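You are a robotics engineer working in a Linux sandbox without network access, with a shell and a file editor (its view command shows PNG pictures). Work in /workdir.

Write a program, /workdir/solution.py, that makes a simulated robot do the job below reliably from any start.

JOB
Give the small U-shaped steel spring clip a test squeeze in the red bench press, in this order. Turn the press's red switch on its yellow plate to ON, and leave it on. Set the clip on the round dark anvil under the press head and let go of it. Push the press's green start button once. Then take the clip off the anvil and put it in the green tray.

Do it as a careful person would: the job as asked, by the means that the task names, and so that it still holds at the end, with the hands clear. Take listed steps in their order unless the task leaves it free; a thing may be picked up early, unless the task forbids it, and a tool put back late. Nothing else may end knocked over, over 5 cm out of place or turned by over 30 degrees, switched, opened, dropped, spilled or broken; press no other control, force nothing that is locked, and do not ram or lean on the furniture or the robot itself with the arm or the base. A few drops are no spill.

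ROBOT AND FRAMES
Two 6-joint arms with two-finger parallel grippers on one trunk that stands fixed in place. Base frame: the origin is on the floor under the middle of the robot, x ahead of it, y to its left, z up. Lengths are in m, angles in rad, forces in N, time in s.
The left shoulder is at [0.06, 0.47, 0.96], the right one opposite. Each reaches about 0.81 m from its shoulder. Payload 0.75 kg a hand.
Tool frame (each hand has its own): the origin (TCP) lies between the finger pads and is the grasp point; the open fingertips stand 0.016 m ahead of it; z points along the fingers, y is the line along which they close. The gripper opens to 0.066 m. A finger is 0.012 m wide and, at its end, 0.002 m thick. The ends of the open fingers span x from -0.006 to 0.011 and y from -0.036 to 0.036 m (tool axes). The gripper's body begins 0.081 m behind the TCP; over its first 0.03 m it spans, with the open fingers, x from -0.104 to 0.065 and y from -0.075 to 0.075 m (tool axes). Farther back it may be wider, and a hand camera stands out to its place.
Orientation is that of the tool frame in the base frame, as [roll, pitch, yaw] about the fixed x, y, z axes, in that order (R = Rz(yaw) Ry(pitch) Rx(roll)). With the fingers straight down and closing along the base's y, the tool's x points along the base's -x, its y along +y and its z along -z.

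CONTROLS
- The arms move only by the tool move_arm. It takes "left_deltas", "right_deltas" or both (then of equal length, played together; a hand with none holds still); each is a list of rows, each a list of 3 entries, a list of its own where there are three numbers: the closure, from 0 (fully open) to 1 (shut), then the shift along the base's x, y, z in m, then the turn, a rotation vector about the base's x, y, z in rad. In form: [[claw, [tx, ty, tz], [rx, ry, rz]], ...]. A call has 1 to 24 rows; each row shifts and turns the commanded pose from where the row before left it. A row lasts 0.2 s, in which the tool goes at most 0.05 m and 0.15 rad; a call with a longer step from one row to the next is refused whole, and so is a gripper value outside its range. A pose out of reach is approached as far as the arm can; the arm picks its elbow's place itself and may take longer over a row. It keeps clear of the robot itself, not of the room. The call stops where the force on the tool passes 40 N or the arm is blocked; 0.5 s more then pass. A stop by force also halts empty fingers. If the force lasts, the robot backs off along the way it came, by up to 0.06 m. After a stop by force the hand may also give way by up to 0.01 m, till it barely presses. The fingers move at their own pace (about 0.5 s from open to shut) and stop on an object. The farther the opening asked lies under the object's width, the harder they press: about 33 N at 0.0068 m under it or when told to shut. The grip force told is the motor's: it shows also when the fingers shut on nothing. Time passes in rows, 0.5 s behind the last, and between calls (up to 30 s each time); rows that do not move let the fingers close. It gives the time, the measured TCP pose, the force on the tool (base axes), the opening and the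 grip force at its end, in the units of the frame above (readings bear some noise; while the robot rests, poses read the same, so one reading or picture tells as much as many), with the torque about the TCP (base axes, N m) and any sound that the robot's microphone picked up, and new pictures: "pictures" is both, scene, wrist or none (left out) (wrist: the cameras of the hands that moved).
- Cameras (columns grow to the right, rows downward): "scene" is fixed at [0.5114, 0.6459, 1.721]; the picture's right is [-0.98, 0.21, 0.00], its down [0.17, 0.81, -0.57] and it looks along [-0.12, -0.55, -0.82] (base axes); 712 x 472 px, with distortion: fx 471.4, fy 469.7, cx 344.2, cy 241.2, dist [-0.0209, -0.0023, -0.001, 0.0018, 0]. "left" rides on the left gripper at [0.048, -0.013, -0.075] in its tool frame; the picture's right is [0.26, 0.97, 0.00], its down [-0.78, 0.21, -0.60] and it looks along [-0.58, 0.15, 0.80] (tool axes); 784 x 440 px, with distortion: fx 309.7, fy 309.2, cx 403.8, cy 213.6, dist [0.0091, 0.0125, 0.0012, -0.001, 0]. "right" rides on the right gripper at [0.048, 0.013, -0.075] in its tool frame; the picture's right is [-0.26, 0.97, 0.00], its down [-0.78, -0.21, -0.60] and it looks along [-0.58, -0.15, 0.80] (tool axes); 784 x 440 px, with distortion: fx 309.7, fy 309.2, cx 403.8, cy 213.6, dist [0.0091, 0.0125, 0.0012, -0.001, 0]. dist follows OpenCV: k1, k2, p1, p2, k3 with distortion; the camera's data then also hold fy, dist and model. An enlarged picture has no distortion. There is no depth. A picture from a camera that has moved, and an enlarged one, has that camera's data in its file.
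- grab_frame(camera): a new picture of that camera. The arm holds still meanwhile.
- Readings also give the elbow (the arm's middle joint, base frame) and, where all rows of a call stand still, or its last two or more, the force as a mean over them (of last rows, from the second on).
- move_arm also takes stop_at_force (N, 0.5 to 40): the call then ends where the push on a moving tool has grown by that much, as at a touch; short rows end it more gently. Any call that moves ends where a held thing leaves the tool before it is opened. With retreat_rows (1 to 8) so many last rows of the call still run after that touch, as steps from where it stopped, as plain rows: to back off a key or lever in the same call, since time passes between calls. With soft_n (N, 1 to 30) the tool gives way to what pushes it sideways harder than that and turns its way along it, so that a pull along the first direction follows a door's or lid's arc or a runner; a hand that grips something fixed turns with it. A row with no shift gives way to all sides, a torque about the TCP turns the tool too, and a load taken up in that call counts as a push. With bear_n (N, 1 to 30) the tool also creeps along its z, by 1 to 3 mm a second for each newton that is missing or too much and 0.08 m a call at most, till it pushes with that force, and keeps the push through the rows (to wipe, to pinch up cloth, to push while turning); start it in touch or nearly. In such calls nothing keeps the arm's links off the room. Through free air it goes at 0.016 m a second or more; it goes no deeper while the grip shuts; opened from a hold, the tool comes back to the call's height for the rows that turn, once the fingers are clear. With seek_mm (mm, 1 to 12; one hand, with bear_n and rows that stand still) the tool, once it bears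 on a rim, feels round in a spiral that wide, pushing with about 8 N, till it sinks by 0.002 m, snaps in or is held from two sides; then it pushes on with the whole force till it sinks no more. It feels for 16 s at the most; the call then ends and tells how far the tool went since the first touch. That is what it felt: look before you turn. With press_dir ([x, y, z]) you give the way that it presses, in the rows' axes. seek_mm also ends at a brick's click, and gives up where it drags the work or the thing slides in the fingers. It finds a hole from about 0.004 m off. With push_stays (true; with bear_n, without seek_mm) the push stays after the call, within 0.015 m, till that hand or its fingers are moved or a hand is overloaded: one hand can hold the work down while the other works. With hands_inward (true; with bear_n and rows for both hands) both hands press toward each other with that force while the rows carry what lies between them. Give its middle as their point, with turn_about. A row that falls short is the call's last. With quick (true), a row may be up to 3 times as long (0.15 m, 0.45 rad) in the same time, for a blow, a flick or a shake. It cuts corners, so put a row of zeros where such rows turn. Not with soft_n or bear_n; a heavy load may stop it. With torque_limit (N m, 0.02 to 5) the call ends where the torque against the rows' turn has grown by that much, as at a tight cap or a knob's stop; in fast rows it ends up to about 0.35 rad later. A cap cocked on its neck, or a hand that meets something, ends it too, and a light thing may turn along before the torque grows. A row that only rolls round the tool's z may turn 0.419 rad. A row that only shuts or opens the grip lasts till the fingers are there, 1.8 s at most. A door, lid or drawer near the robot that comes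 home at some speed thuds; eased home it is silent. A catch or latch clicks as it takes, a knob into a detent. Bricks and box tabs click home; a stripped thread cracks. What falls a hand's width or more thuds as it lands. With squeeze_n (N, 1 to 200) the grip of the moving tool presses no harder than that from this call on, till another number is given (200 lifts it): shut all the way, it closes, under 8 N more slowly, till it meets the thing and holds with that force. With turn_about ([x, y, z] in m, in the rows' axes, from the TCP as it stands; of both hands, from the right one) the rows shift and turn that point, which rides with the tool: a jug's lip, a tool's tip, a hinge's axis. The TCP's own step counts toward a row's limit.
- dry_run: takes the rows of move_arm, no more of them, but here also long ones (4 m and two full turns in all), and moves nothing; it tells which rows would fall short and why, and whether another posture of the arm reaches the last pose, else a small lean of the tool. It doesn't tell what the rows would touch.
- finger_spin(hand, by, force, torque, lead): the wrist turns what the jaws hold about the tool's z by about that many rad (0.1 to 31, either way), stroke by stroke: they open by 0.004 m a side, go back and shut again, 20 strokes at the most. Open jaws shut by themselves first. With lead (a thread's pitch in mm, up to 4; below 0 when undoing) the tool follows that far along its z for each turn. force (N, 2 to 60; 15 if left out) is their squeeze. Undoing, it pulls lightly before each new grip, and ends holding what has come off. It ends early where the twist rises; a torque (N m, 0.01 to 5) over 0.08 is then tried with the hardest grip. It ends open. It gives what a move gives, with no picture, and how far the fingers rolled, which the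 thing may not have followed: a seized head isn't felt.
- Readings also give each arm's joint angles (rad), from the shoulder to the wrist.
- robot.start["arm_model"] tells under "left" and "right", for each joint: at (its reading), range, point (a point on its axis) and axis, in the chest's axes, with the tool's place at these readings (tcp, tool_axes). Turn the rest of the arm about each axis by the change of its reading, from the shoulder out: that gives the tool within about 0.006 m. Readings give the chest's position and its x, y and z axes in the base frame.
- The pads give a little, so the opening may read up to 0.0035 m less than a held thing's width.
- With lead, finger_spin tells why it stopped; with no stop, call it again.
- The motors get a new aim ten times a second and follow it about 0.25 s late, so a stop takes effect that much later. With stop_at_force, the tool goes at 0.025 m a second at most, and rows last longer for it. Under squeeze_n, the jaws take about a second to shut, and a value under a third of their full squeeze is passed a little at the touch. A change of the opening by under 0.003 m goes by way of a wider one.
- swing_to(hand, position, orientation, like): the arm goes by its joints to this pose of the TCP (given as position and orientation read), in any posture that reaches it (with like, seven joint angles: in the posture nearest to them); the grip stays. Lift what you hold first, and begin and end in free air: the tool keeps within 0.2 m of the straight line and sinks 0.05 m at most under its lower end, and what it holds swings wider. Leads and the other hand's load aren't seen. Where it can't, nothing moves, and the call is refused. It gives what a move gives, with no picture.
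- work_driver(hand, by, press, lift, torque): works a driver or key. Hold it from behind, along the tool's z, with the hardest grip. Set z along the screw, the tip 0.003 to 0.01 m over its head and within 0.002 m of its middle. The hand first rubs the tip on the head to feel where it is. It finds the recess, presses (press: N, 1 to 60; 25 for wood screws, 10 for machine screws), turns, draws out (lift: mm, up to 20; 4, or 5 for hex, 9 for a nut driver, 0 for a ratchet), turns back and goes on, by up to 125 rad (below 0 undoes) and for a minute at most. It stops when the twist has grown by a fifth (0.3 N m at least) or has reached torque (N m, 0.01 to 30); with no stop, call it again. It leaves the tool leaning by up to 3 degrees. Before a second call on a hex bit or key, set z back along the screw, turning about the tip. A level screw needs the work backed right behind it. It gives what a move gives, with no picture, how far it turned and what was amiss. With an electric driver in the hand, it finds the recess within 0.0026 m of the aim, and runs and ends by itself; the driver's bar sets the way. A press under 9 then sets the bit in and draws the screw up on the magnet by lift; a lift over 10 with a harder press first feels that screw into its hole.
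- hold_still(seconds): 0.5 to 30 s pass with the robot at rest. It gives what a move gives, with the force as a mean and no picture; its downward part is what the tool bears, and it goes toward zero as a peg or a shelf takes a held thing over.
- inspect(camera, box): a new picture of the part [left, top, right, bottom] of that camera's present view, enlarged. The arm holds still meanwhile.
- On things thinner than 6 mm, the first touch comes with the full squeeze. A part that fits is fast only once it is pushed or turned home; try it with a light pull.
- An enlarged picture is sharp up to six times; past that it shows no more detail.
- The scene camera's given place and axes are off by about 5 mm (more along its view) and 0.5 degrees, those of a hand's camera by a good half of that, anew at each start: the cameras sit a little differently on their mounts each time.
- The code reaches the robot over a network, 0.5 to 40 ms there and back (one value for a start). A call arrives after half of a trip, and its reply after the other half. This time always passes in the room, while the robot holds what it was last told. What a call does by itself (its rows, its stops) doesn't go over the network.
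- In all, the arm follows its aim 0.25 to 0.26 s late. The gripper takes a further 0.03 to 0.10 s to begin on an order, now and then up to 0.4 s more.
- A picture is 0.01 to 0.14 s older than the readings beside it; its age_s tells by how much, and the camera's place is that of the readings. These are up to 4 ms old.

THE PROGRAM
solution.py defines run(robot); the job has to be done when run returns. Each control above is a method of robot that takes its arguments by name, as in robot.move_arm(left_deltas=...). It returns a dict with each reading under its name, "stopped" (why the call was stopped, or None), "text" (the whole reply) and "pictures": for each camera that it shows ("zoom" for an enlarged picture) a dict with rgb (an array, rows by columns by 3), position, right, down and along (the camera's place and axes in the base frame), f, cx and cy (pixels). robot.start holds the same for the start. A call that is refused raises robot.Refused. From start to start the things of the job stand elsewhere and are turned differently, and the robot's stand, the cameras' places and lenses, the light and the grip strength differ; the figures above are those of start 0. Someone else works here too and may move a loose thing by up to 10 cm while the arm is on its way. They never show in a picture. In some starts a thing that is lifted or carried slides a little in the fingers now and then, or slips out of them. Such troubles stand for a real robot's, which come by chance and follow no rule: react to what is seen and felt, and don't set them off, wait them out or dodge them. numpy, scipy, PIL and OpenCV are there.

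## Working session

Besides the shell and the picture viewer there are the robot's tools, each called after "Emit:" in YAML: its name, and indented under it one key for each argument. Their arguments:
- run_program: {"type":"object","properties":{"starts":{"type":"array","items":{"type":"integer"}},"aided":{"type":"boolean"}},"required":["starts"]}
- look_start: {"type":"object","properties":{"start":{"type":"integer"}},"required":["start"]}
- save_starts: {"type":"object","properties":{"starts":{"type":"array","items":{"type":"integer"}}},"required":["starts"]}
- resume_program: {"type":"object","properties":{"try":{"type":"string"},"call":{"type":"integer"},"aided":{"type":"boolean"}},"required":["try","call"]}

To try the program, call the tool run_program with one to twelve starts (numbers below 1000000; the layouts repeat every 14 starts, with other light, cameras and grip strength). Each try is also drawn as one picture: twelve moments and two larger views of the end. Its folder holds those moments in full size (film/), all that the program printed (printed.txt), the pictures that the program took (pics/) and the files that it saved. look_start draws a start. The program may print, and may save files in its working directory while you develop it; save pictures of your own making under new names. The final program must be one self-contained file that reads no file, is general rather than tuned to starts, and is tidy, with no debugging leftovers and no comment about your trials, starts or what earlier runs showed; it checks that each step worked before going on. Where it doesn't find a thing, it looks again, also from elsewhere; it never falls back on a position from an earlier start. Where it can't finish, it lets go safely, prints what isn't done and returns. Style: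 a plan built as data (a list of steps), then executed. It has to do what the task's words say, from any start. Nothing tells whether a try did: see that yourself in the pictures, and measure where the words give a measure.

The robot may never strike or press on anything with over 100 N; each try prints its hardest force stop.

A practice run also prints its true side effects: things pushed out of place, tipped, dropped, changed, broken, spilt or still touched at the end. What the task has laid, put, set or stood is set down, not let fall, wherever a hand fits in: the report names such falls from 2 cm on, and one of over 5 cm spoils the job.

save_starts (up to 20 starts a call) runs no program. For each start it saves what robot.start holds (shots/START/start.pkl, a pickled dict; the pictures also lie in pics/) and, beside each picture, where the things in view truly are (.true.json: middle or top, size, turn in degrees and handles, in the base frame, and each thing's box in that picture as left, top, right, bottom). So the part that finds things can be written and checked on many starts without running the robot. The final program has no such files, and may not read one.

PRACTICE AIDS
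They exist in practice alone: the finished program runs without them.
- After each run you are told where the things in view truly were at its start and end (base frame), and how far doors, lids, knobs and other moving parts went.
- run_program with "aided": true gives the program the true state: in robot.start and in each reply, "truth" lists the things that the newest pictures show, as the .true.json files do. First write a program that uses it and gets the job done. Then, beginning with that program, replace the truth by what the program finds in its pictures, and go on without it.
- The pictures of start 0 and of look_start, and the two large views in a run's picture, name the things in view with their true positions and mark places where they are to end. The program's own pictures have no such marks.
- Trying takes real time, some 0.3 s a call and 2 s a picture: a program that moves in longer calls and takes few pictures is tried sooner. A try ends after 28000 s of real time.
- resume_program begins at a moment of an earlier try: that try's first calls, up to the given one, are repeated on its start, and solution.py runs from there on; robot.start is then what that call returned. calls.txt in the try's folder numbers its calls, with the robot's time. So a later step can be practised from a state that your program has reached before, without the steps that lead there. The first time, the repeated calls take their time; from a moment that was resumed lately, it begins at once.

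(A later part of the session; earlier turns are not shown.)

View /tmp/m_scene_0.png

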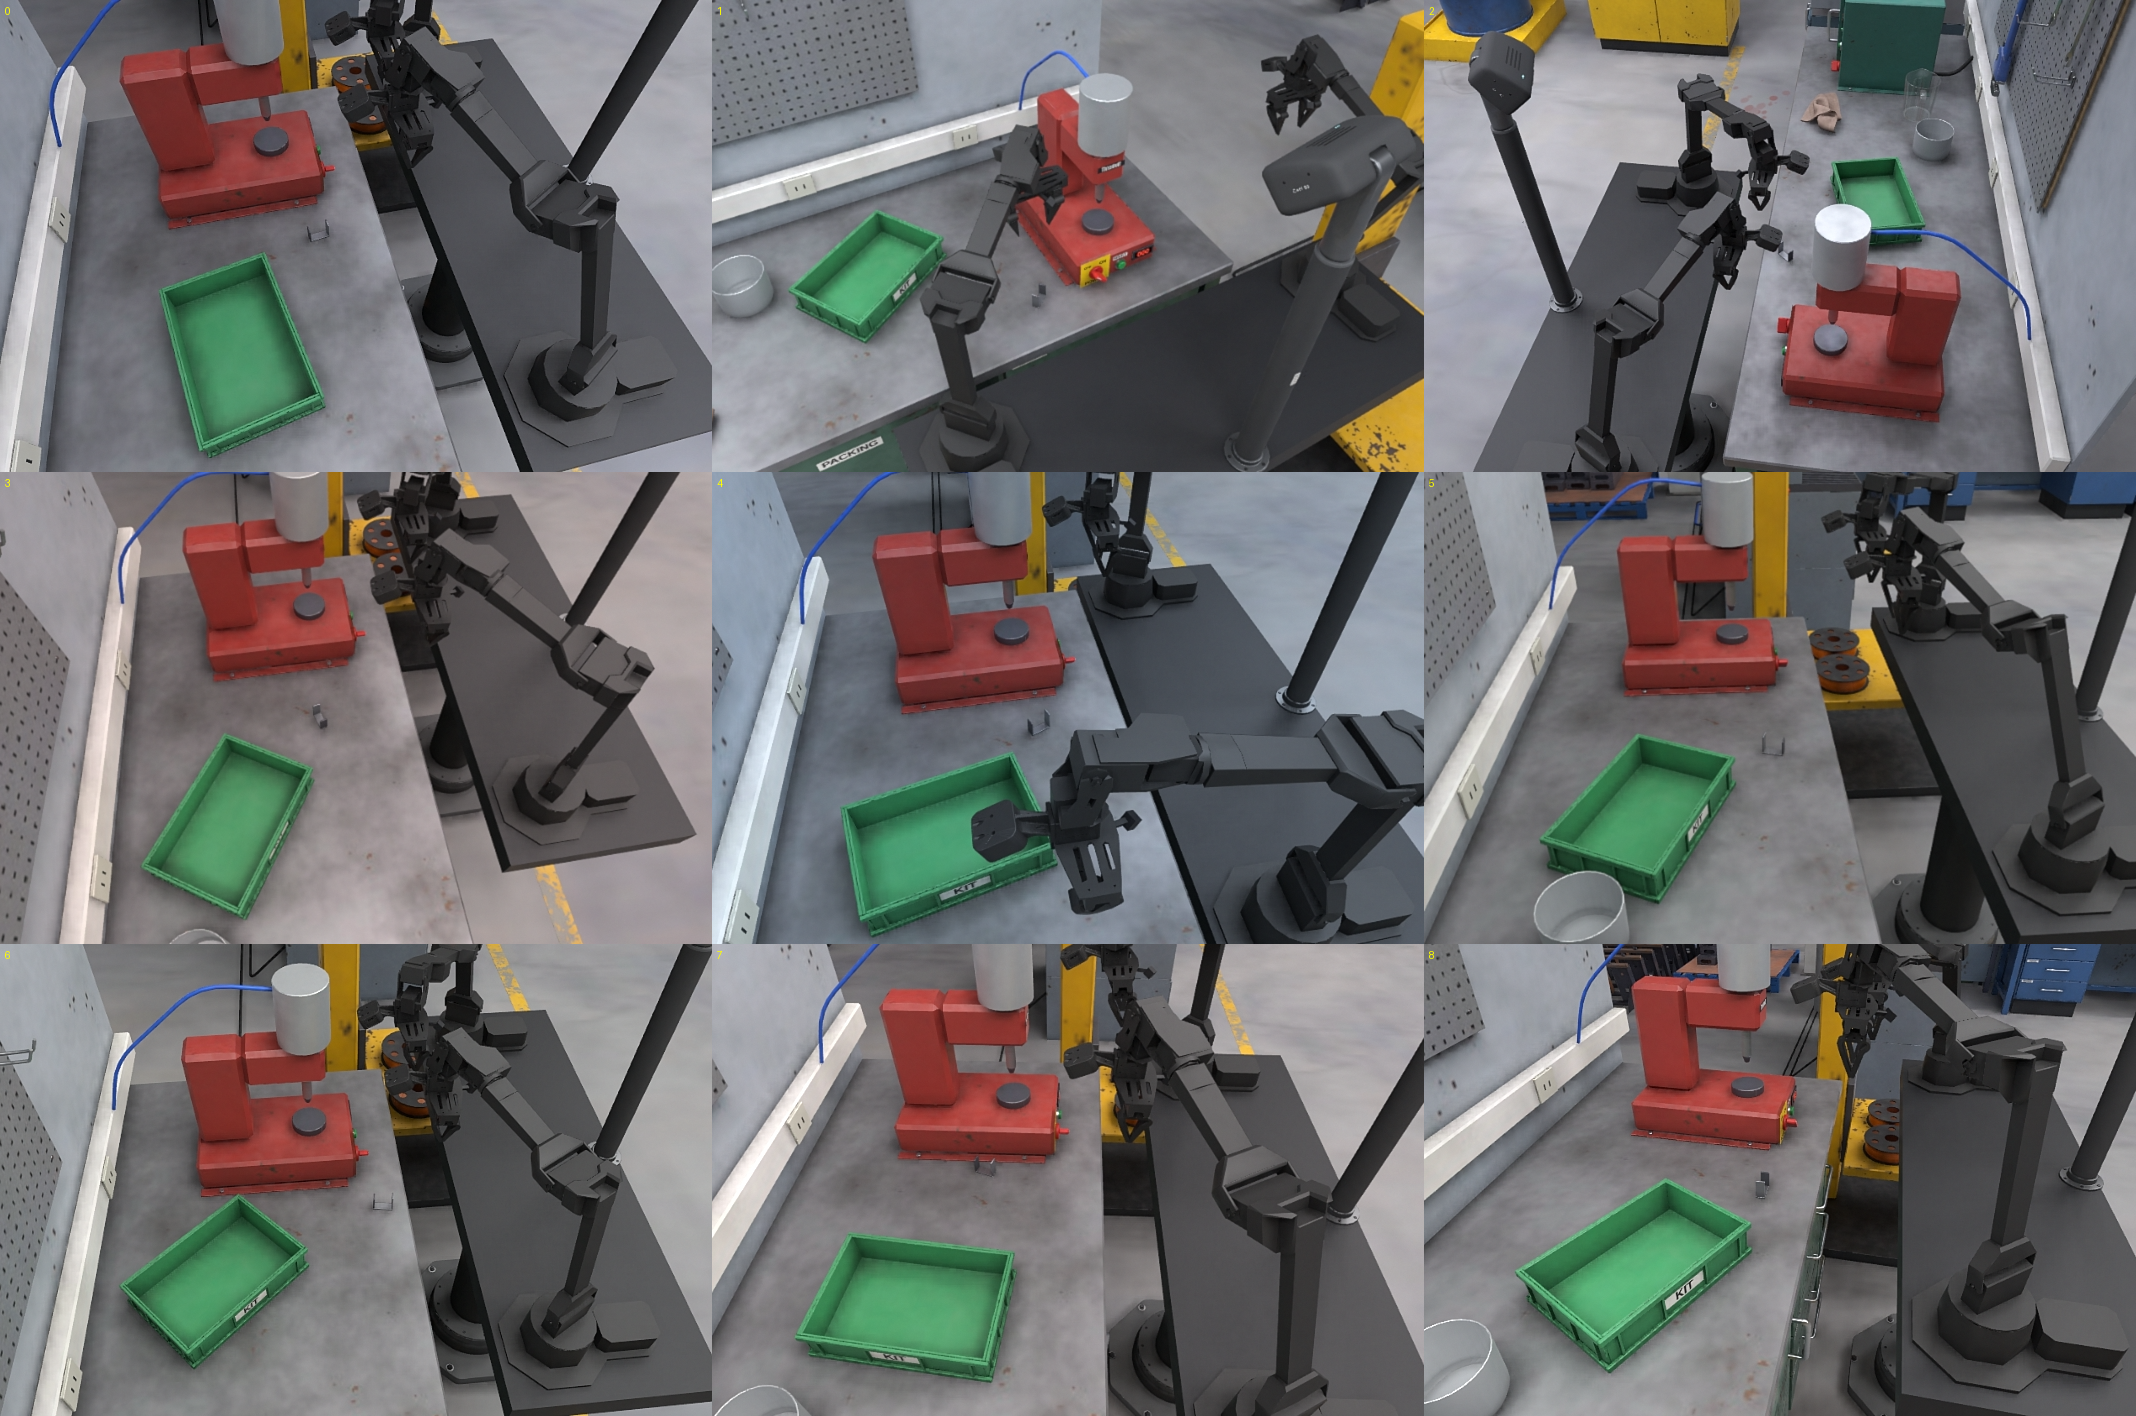

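View /tmp/m_scene_1.png

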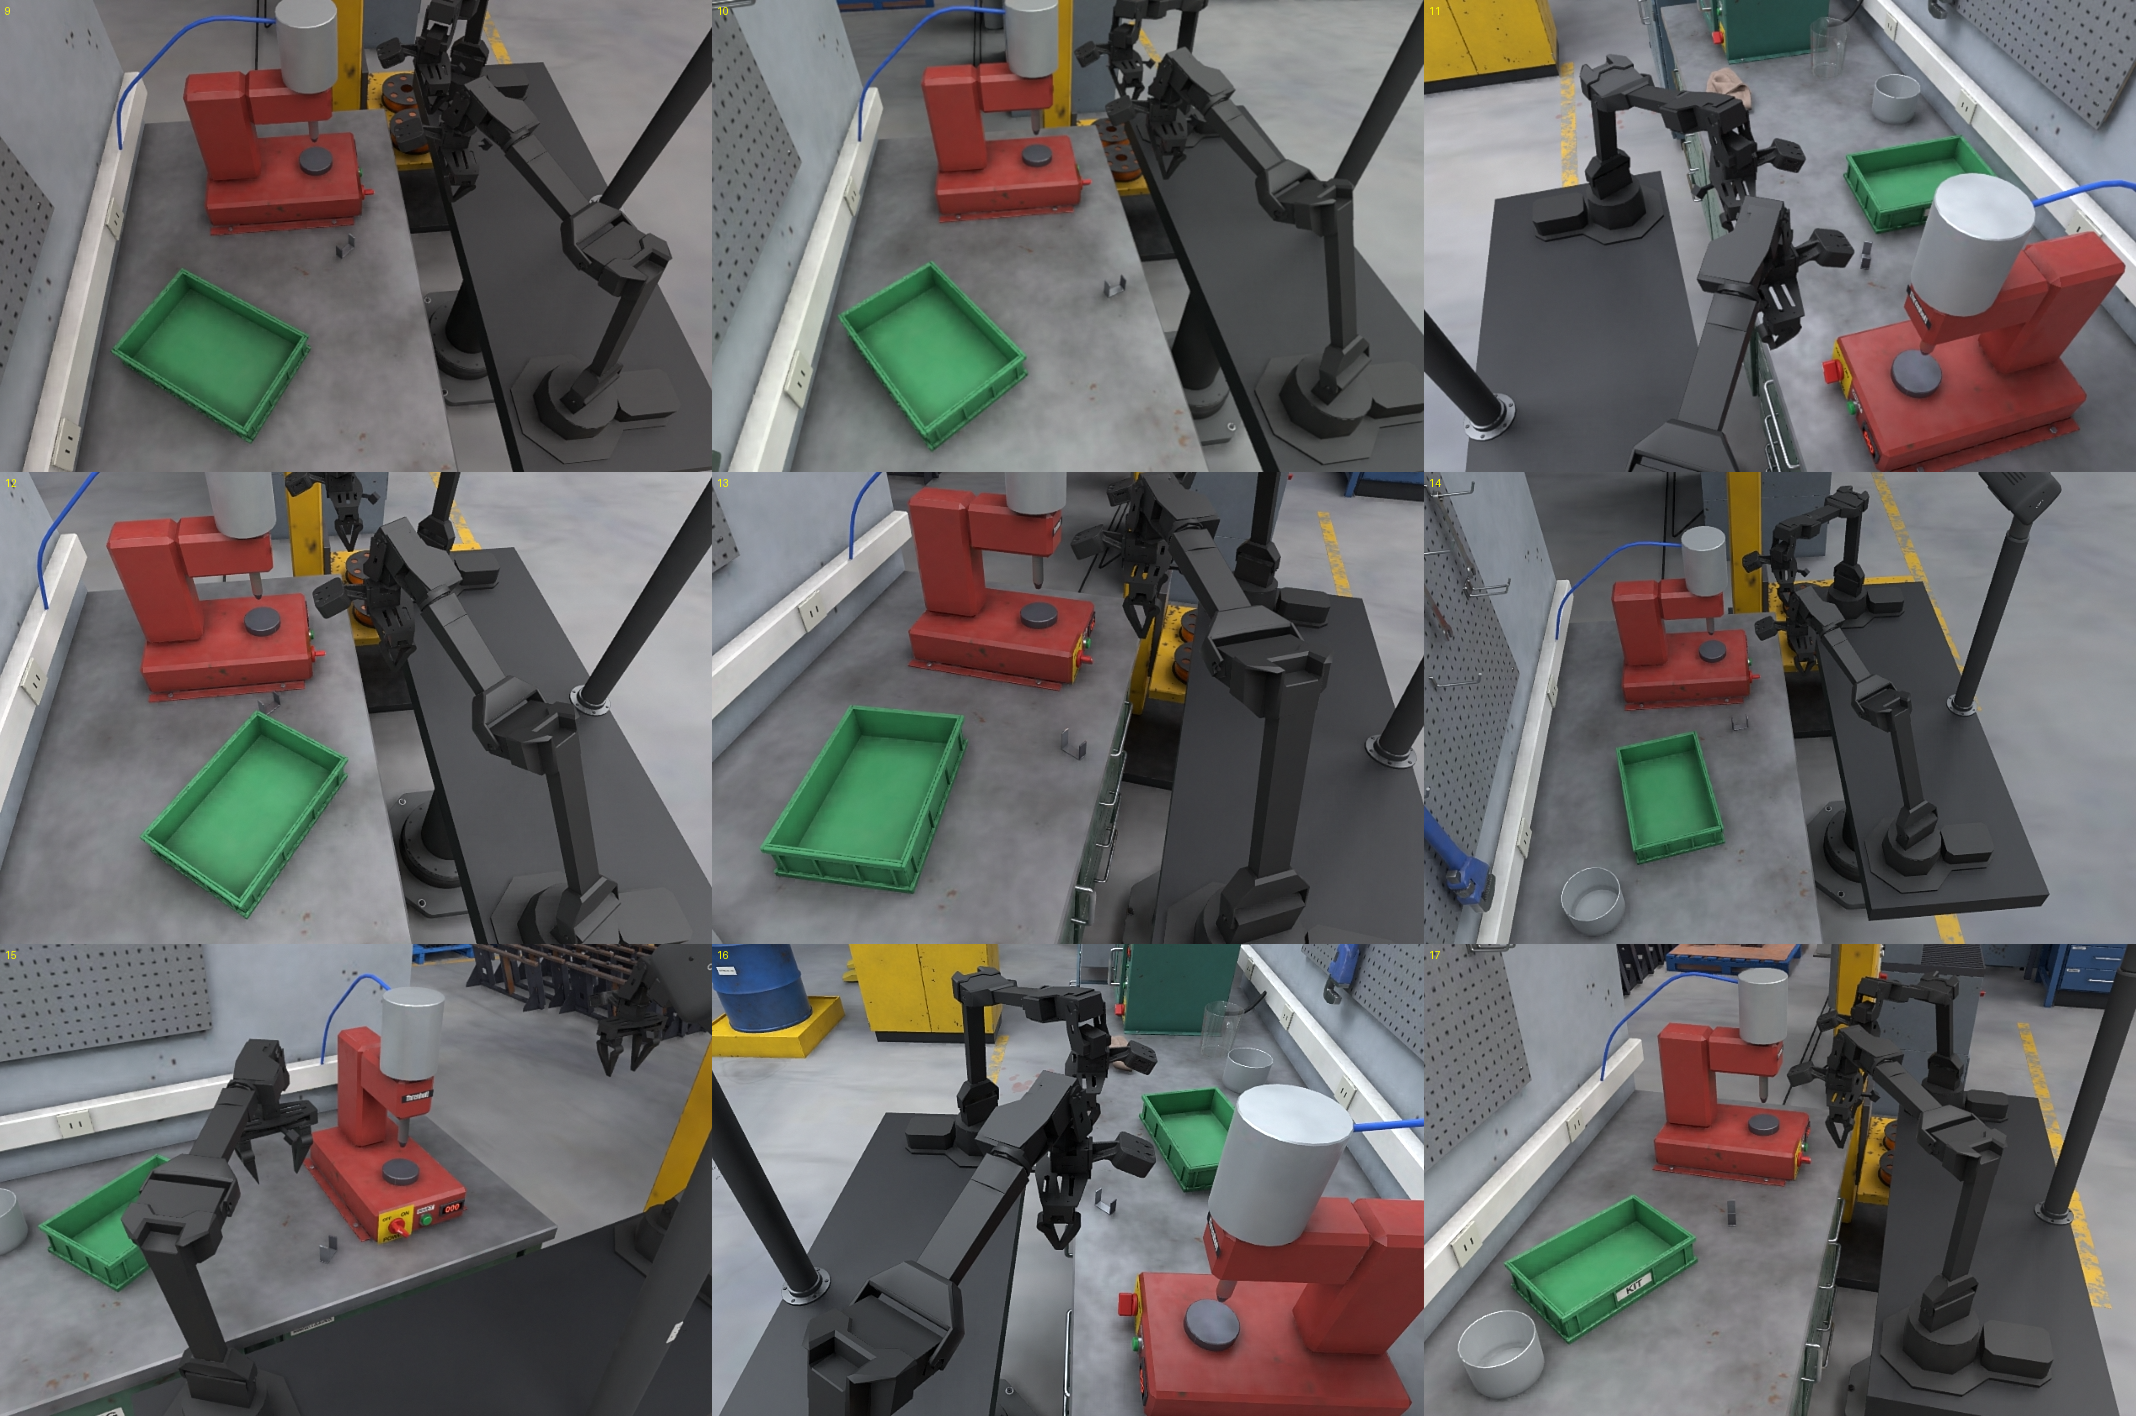

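View /tmp/m_left_0.png

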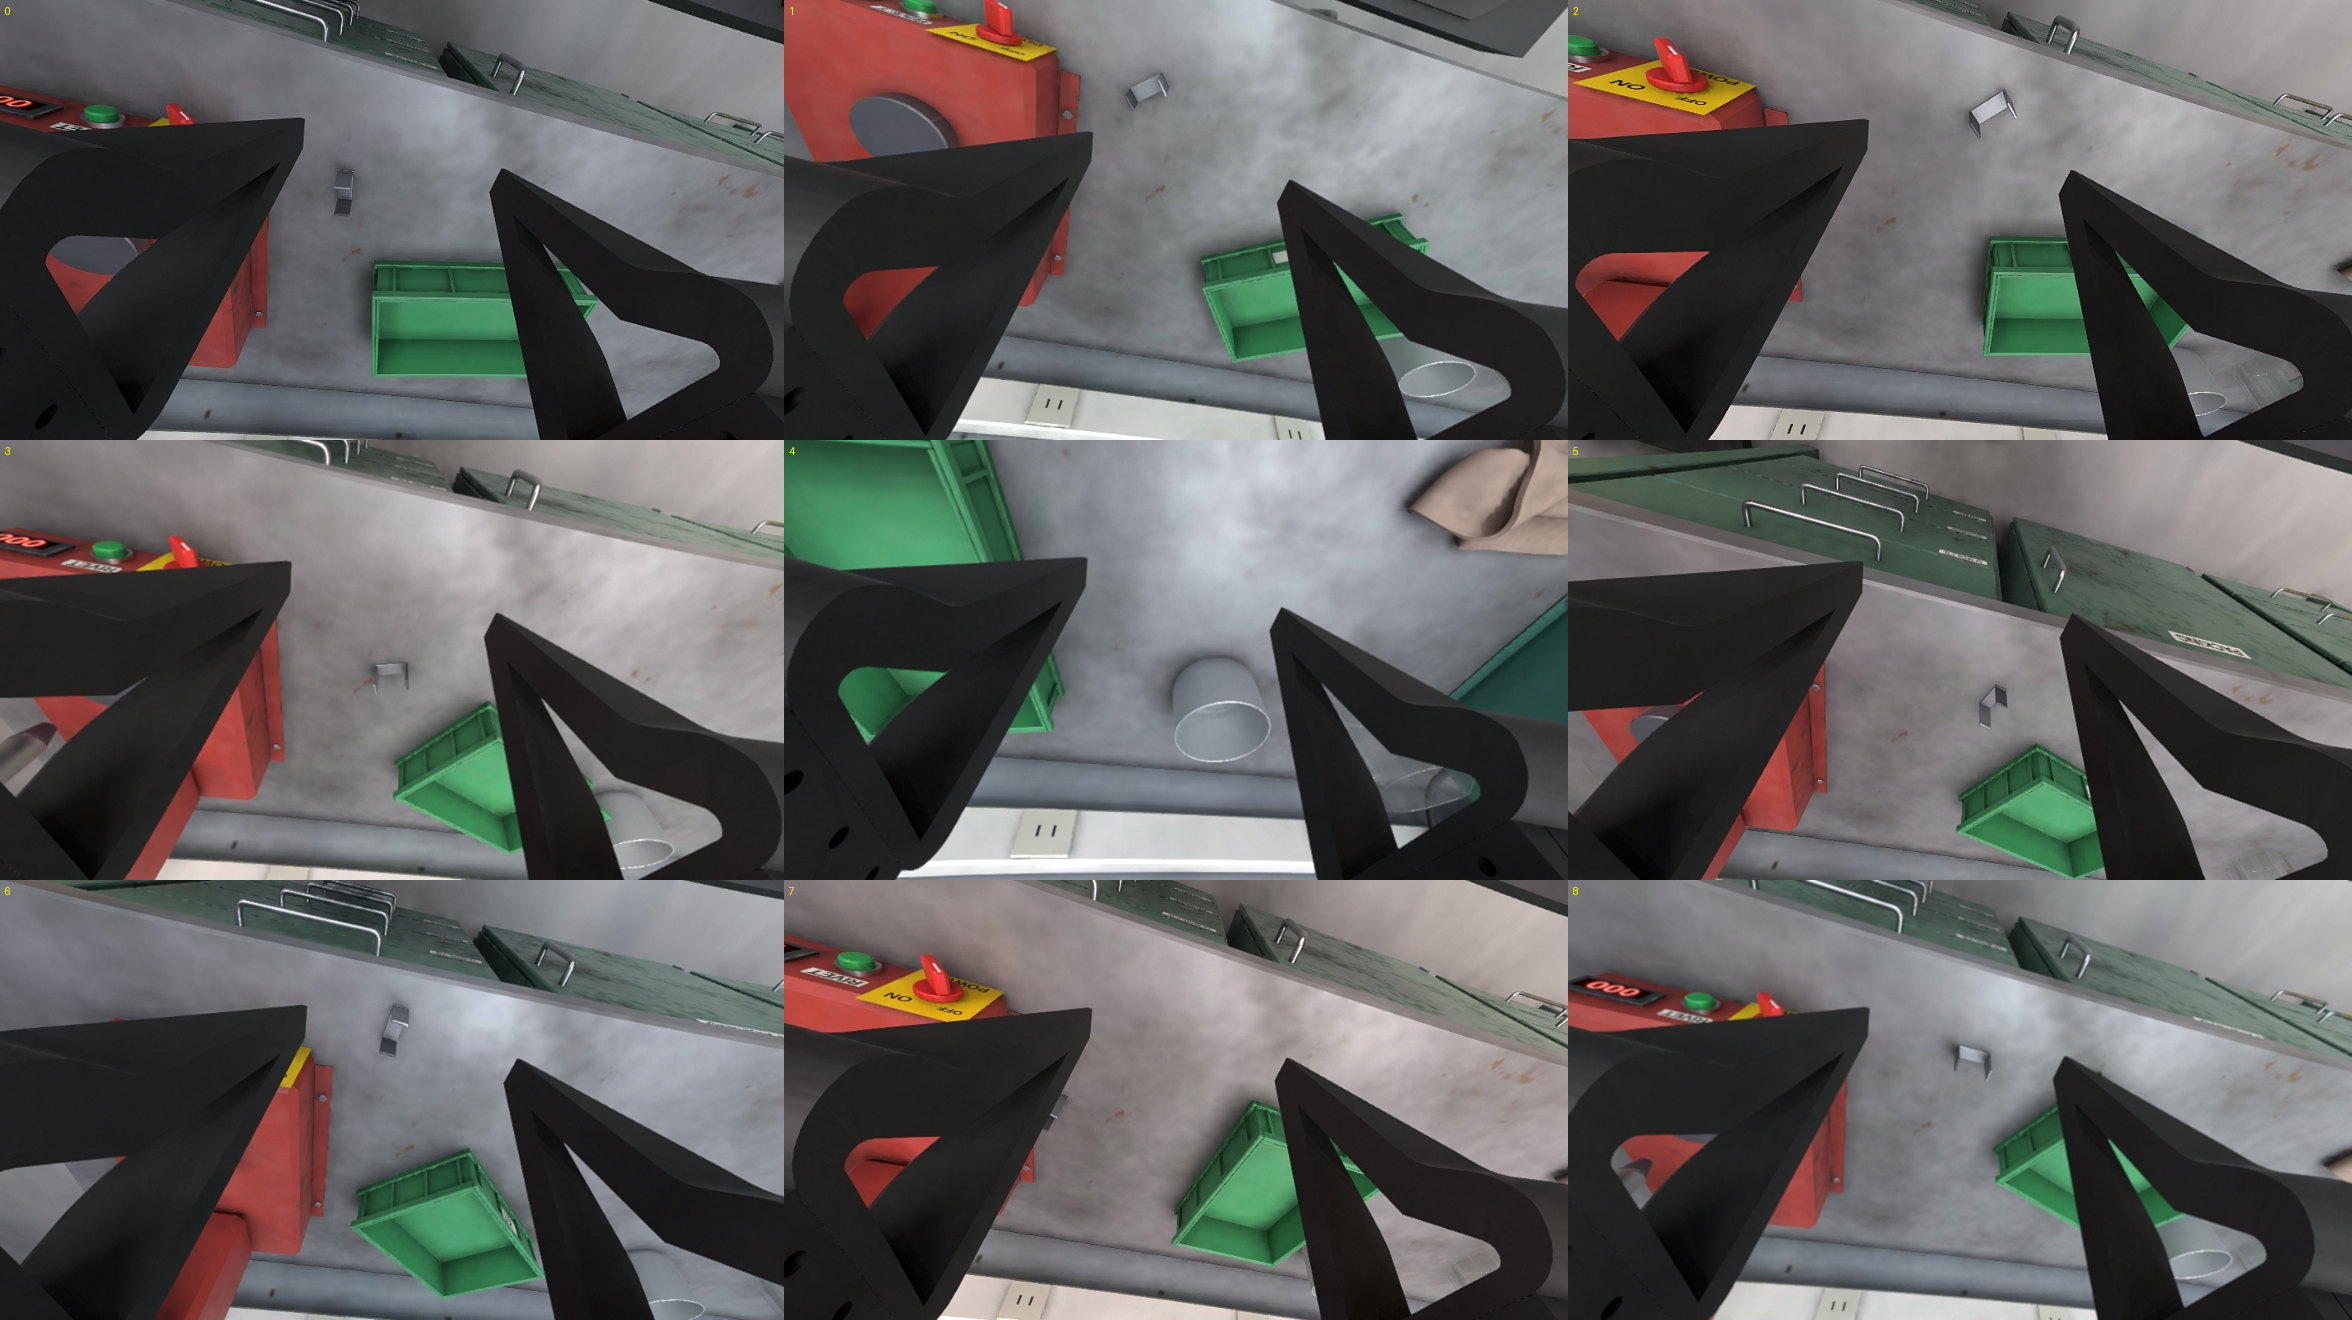

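View /tmp/m_right_0.png

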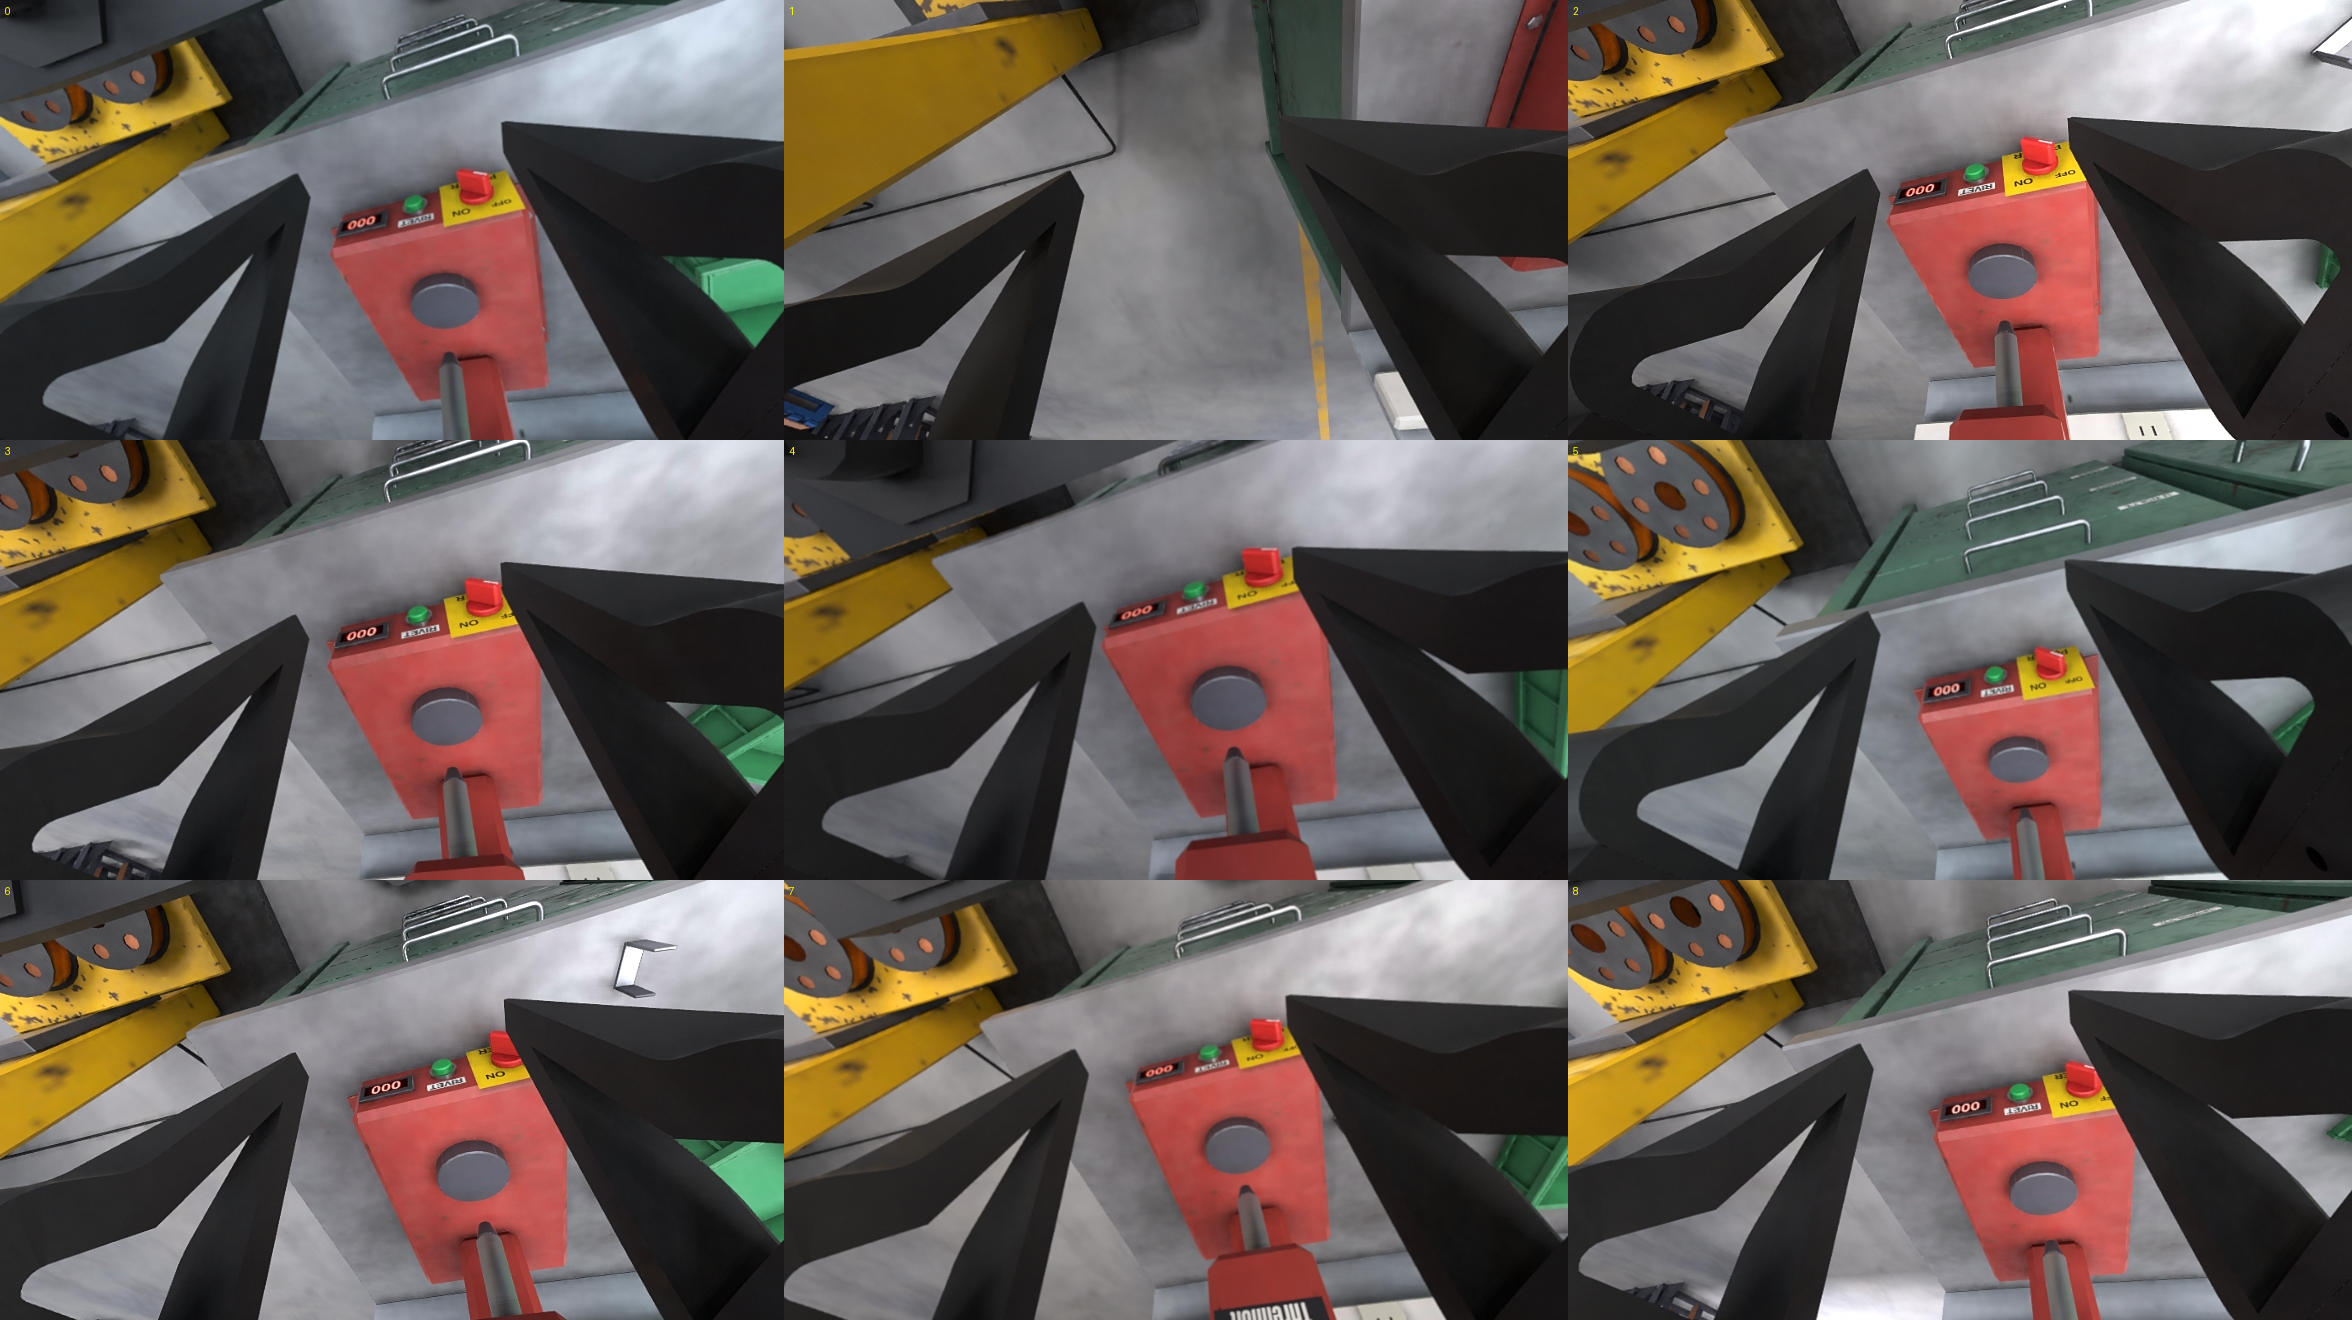

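```bash
cd /workdir; cat > solution.py <<'E'
import numpy as np, pickle, os, time
def proj(c,P):
    d=np.array(P)-c['position']; z=d@c['along']
    return np.array([c['cx']+c['f']*(d@c['right'])/z, c['cy']+c['f']*(d@c['down'])/z]), z
def run(robot):
    s=robot.start
    print(os.getcwd(), os.path.exists('/workdir/shots'), os.cpu_count())
    print([k for k in dir(robot) if not k.startswith('_')])
    T={t['name']:t for t in s['truth']} if isinstance(s['truth'],list) else s['truth']
    print(s['truth'])
    c=s['pictures']['scene']
    a=np.array(T['rivet anvil']['top'])
    out=[]
    for P,r in ((a+[0.05,0,0.07],0.26),(a+[-0.05,0,0.0],0.13),(T['u-shaped spacer']['centre'],0.1),(np.array(s['left_position'])+[0,0,0.09],0.15)):
        u,z=proj(c,P); h=r*c['f']/z
        box=[int(max(0,u[0]-h)),int(max(0,u[1]-h)),int(min(711,u[0]+h)),int(min(471,u[1]+h))]
        t=time.time()
        z=robot.inspect(camera='scene',box=box)
        print(box,time.time()-t,{k:v for k,v in z.items() if k not in('pictures','truth')})
        for k,p in z['pictures'].items(): print(k,{a:(b if a!='rgb' else b.shape) for a,b in p.items()})
        out.append(z)
    pickle.dump(out,open('out.pkl','wb'))
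E
```

```text
(no output)
```

Emit:
run_program:
  starts: [15]
  aided: true

```text
start 15: the program ran to its end; ended at 0 s after 4 calls; force stops 0; side effects: none; picture: runs/002_start15/film.png
truly, at the start (base frame, m): rivet press power switch middle [0.297, 0.045, 0.9], turned to 0.0 degrees (shut 0.0, open 90.0); u-shaped spacer middle [0.321, 0.19, 0.881], turned 40.0 degrees; rivet anvil top [0.41, -0.02, 0.96], turned -90.0 degrees; rivet press start button middle [0.303, -0.025, 0.893], slid to -0.0 (shut 0.0, open 0.004); kit tray top [0.565, 0.517, 0.864], turned -57.0 degrees; rivet snap middle [0.41, -0.02, 1.101], slid to 0.0 (shut 0.0, open 0.054); kit tray middle [0.565, 0.517, 0.895], turned -57.0 degrees
truly, at the end (base frame, m): rivet press power switch middle [0.297, 0.045, 0.9], turned to 0.0 degrees (shut 0.0, open 90.0); u-shaped spacer middle [0.321, 0.19, 0.881], turned 40.0 degrees; rivet anvil top [0.41, -0.02, 0.96], turned -90.0 degrees; rivet press start button middle [0.303, -0.025, 0.893], slid to -0.0 (shut 0.0, open 0.004); kit tray top [0.565, 0.517, 0.864], turned -57.0 degrees; rivet snap middle [0.41, -0.02, 1.101], slid to 0.0 (shut 0.0, open 0.054); kit tray middle [0.565, 0.517, 0.895], turned -57.0 degrees
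truly, parts that move: rivet press power switch turns from 0 (shut) to 90 (open) degrees: 0 at the start, 0 to 0 on the way, 0 at the end; rivet press start button slides from 0 (shut) to 4 (open) mm: -0 at the start, -0 to -0 on the way, -0 at the end; rivet snap slides from 0 (shut) to 54 (open) mm: 0 at the start, 0 to 0 on the way, 0 at the end
pacer', 'centre': [0.321, 0.19, 0.881], 'size': [0.018, 0.044, 0.042], 'yaw': 40.0, 'tilt': 0, 'foot_top_z': [0.86, 0.902]}, {'name': 'rivet anvil', 'top': [0.41, -0.02, 0.96], 'size': [0.15, 0.06], 'yaw': -90.0}, {'name': 'rivet press start button', 'centre': [0.303, -0.025, 0.893], 'handles': [[0.298, -0.025, 0.893]], 'moves': 'slides', 'axis': [1.0, 0.0, 0.0], 'now': -0.0, 'shut_open': [0.0, 0.004]}, {'name': 'kit tray', 'top': [0.565, 0.517, 0.864], 'size': [0.284, 0.184], 'yaw': -57.0}, {'name': 'rivet snap', 'centre': [0.41, -0.02, 1.101], 'moves': 'slides', 'axis': [0.0, 0.0, -1.0], 'now': 0.0, 'shut_open': [0.0, 0.054]}, {'name': 'kit tray', 'centre': [0.565, 0.517, 0.895], 'size': [0.3, 0.2, 0.07], 'yaw': -57.0, 'tilt': 0, 'foot_top_z': [0.86, 0.93]}]
[273, 66, 515, 307] 1.2491810321807861 {'stopped': None, 'text': '1.96 times; it has an f, cx and cy of its own', '1.96 times; it has an f, cx and cy of its own': ''}
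zoom {'position': array([-0.4606,  0.5232,  1.6447]), 'right': array([-0.418 , -0.9084,  0.    ]), 'down': array([-0.5273,  0.2427, -0.8143]), 'along': array([ 0.7397, -0.3404, -0.5805]), 'f': 1113.5, 'cx': 258.4, 'cy': 344.9, 'age_s': 0.079, 'rgb': (475, 712, 3)}
[353, 175, 478, 299] 1.0818672180175781 {'stopped': None, 'text': '3.81 times; it has an f, cx and cy of its own', '3.81 times; it has an f, cx and cy of its own': ''}
zoom {'position': array([-0.4606,  0.5232,  1.6447]), 'right': array([-0.418 , -0.9084,  0.    ]), 'down': array([-0.5273,  0.2427, -0.8143]), 'along': array([ 0.7397, -0.3404, -0.5805]), 'f': 2167.3, 'cx': 84.0, 'cy': 253.2, 'age_s': 0.096, 'rgb': (475, 712, 3)}
[282, 255, 382, 355] 0.9307129383087158 {'stopped': None, 'text': '4.72 times; it has an f, cx and cy of its own', '4.72 times; it has an f, cx and cy of its own': ''}
zoom {'position': array([-0.4606,  0.5232,  1.6447]), 'right': array([-0.418 , -0.9084,  0.    ]), 'down': array([-0.5273,  0.2427, -0.8143]), 'along': array([ 0.7397, -0.3404, -0.5805]), 'f': 2681.8, 'cx': 413.9, 'cy': -65.4, 'age_s': 0.069, 'rgb': (475, 712, 3)}
[179, 82, 370, 273] 0.9192686080932617 {'stopped': None, 'text': '2.47 times; it has an f, cx and cy of its own', '2.47 times; it has an f, cx and cy of its own': ''}
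zoom {'position': array([-0.4606,  0.5232,  1.6447]), 'right': array([-0.418 , -0.9084,  0.    ]), 'down': array([-0.5273,  0.2427, -0.8143]), 'along': array([ 0.7397, -0.3404, -0.5805]), 'f': 1402.0, 'cx': 528.8, 'cy': 395.4, 'age_s': 0.065, 'rgb': (475, 712, 3)}
```

```bash
cd /workdir; ls -R runs | head -40; head -c 400 runs/002_start15/printed.txt; cat runs/002_start15/calls.txt; python3 -c "
from PIL import Image
import glob
f=sorted(glob.glob('runs/002_start15/pics/*zoom*.png'));print(f)
M=Image.new('RGB',(1424,950))
for i,n in enumerate(f): M.paste(Image.open(n),((i%2)*712,(i//2)*475))
M.save('/tmp/v.png')"
```

```text
runs:
002_start15

runs/002_start15:
calls.txt
film
film.png
out.pkl
pics
printed.txt
solution.py

runs/002_start15/film:
00_0s.png
01_0s.png
02_0s.png
03_0s.png
04_0s.png
05_0s.png
06_0s.png
07_0s.png
08_0s.png
09_0s.png
10_0s.png
11_0s.png

runs/002_start15/pics:
000_left.json
000_left.png
000_right.json
000_right.png
000_scene.json
000_scene.png
001_zoom.json
001_zoom.png
002_zoom.json
002_zoom.png
003_zoom.json
003_zoom.png
004_zoom.json
/workdir/runs/002_start15 True 2
['Refused', 'start']
[{'name': 'rivet press power switch', 'centre': [0.297, 0.045, 0.9], 'handles': [[0.288, 0.045, 0.9]], 'moves': 'turns', 'axis': [1.0, 0.0, 0.0], 'pivot': [0.31, 0.045, 0.9], 'now': 0.0, 'shut_open': [0.0, 90.0]}, {'name': 'u-shaped spacer', 'centre': [0.321, 0.19, 0.881], 'size': [0.018, 0.044, 0.042], 'yaw': 40.0, 'tilt': 0, 'foot_top_z': [0.1 0.1 s inspect
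2 0.1 s inspect
3 0.2 s inspect
4 0.2 s inspect
['runs/002_start15/pics/001_zoom.png', 'runs/002_start15/pics/002_zoom.png', 'runs/002_start15/pics/003_zoom.png', 'runs/002_start15/pics/004_zoom.png']
```

View /tmp/v.png

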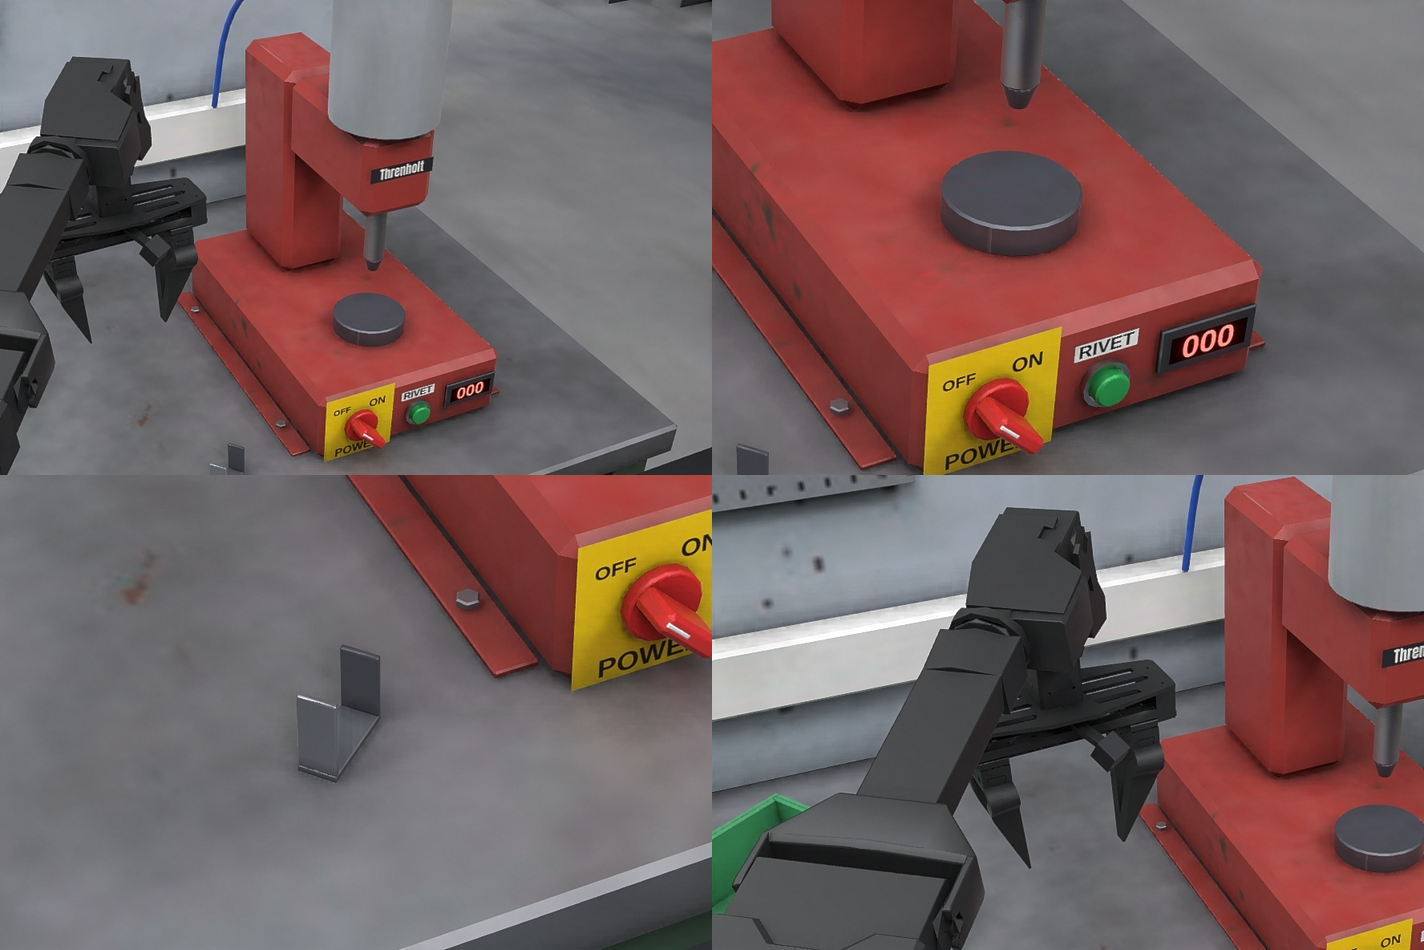

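```bash
cd /workdir; sed -i '/print(/d' solution.py; sed -i 's/        for k,p in z.*//' solution.py; cat solution.py | tail -12
```

```text
    s=robot.start
    T={t['name']:t for t in s['truth']} if isinstance(s['truth'],list) else s['truth']
    c=s['pictures']['scene']
    a=np.array(T['rivet anvil']['top'])
    out=[]
    for P,r in ((a+[0.05,0,0.07],0.26),(a+[-0.05,0,0.0],0.13),(T['u-shaped spacer']['centre'],0.1),(np.array(s['left_position'])+[0,0,0.09],0.15)):
        u,z=proj(c,P); h=r*c['f']/z
        box=[int(max(0,u[0]-h)),int(max(0,u[1]-h)),int(min(711,u[0]+h)),int(min(471,u[1]+h))]
        t=time.time()
        z=robot.inspect(camera='scene',box=box)
        out.append(z)
    pickle.dump(out,open('out.pkl','wb'))
```

Emit:
run_program:
  starts: [8,16,18]
  aided: true

```text
start 8: the program ran to its end; ended at 0 s after 4 calls; force stops 0; side effects: none; picture: runs/003_start8/film.png
truly, at the start (base frame, m): rivet press power switch middle [0.447, -0.005, 0.9], turned to 0.0 degrees (shut 0.0, open 90.0); u-shaped spacer middle [0.46, 0.218, 0.881], turned -1.0 degrees; rivet anvil top [0.56, -0.07, 0.96], turned -90.0 degrees; rivet press start button middle [0.453, -0.075, 0.893], slid to -0.0 (shut 0.0, open 0.004); kit tray top [0.604, 0.487, 0.864], turned -116.0 degrees; rivet snap middle [0.56, -0.07, 1.101], slid to 0.0 (shut 0.0, open 0.054)
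truly, at the end (base frame, m): rivet press power switch middle [0.447, -0.005, 0.9], turned to 0.0 degrees (shut 0.0, open 90.0); u-shaped spacer middle [0.46, 0.218, 0.881], turned -1.0 degrees; rivet anvil top [0.56, -0.07, 0.96], turned -90.0 degrees; rivet press start button middle [0.453, -0.075, 0.893], slid to -0.0 (shut 0.0, open 0.004); kit tray top [0.604, 0.487, 0.864], turned -116.0 degrees; rivet snap middle [0.56, -0.07, 1.101], slid to 0.0 (shut 0.0, open 0.054)
truly, parts that move: rivet press power switch turns from 0 (shut) to 90 (open) degrees: 0 at the start, 0 to 0 on the way, 0 at the end; rivet press start button slides from 0 (shut) to 4 (open) mm: -0 at the start, -0 to -0 on the way, -0 at the end; rivet snap slides from 0 (shut) to 54 (open) mm: 0 at the start, 0 to 0 on the way, 0 at the end

start 16: the program ran to its end; ended at 0 s after 4 calls; force stops 0; side effects: none; picture: runs/003_start16/film.png
truly, at the start (base frame, m): rivet press power switch middle [0.397, -0.055, 0.9], turned to 0.0 degrees (shut 0.0, open 90.0); u-shaped spacer middle [0.366, 0.217, 0.881], turned 48.0 degrees; rivet anvil top [0.51, -0.12, 0.96], turned -90.0 degrees; rivet press start button middle [0.403, -0.125, 0.893], slid to -0.0 (shut 0.0, open 0.004); kit tray top [0.608, 0.451, 0.864], turned 104.0 degrees; rivet snap middle [0.51, -0.12, 1.101], slid to 0.0 (shut 0.0, open 0.054)
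truly, at the end (base frame, m): rivet press power switch middle [0.397, -0.055, 0.9], turned to 0.0 degrees (shut 0.0, open 90.0); u-shaped spacer middle [0.366, 0.217, 0.881], turned 48.0 degrees; rivet anvil top [0.51, -0.12, 0.96], turned -90.0 degrees; rivet press start button middle [0.403, -0.125, 0.893], slid to -0.0 (shut 0.0, open 0.004); kit tray top [0.608, 0.451, 0.864], turned 104.0 degrees; rivet snap middle [0.51, -0.12, 1.101], slid to 0.0 (shut 0.0, open 0.054)
truly, parts that move: rivet press power switch turns from 0 (shut) to 90 (open) degrees: 0 at the start, 0 to 0 on the way, 0 at the end; rivet press start button slides from 0 (shut) to 4 (open) mm: -0 at the start, -0 to -0 on the way, -0 at the end; rivet snap slides from 0 (shut) to 54 (open) mm: 0 at the start, 0 to 0 on the way, 0 at the end

start 18: the program ran to its end; ended at 0 s after 4 calls; force stops 0; side effects: none; picture: runs/003_start18/film.png
truly, at the start (base frame, m): rivet press power switch middle [0.297, -0.155, 0.9], turned to 0.0 degrees (shut 0.0, open 90.0); u-shaped spacer middle [0.384, 0.006, 0.881], turned 113.0 degrees; rivet anvil top [0.41, -0.22, 0.96], turned -90.0 degrees; rivet press start button middle [0.303, -0.225, 0.893], slid to -0.0 (shut 0.0, open 0.004); kit tray top [0.576, 0.252, 0.864], turned -167.0 degrees; rivet snap middle [0.41, -0.22, 1.101], slid to 0.0 (shut 0.0, open 0.054); paint rag middle [0.323, 0.822, 0.878]; kit tray middle [0.576, 0.252, 0.895], turned -167.0 degrees
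truly, at the end (base frame, m): rivet press power switch middle [0.297, -0.155, 0.9], turned to 0.0 degrees (shut 0.0, open 90.0); u-shaped spacer middle [0.384, 0.006, 0.881], turned 113.0 degrees; rivet anvil top [0.41, -0.22, 0.96], turned -90.0 degrees; rivet press start button middle [0.303, -0.225, 0.893], slid to -0.0 (shut 0.0, open 0.004); kit tray top [0.576, 0.252, 0.864], turned -167.0 degrees; rivet snap middle [0.41, -0.22, 1.101], slid to 0.0 (shut 0.0, open 0.054); paint rag middle [0.323, 0.822, 0.878]; kit tray middle [0.576, 0.252, 0.895], turned -167.0 degrees
truly, parts that move: rivet press power switch turns from 0 (shut) to 90 (open) degrees: 0 at the start, 0 to 0 on the way, 0 at the end; rivet press start button slides from 0 (shut) to 4 (open) mm: -0 at the start, -0 to -0 on the way, -0 at the end; rivet snap slides from 0 (shut) to 54 (open) mm: 0 at the start, 0 to 0 on the way, 0 at the end
```

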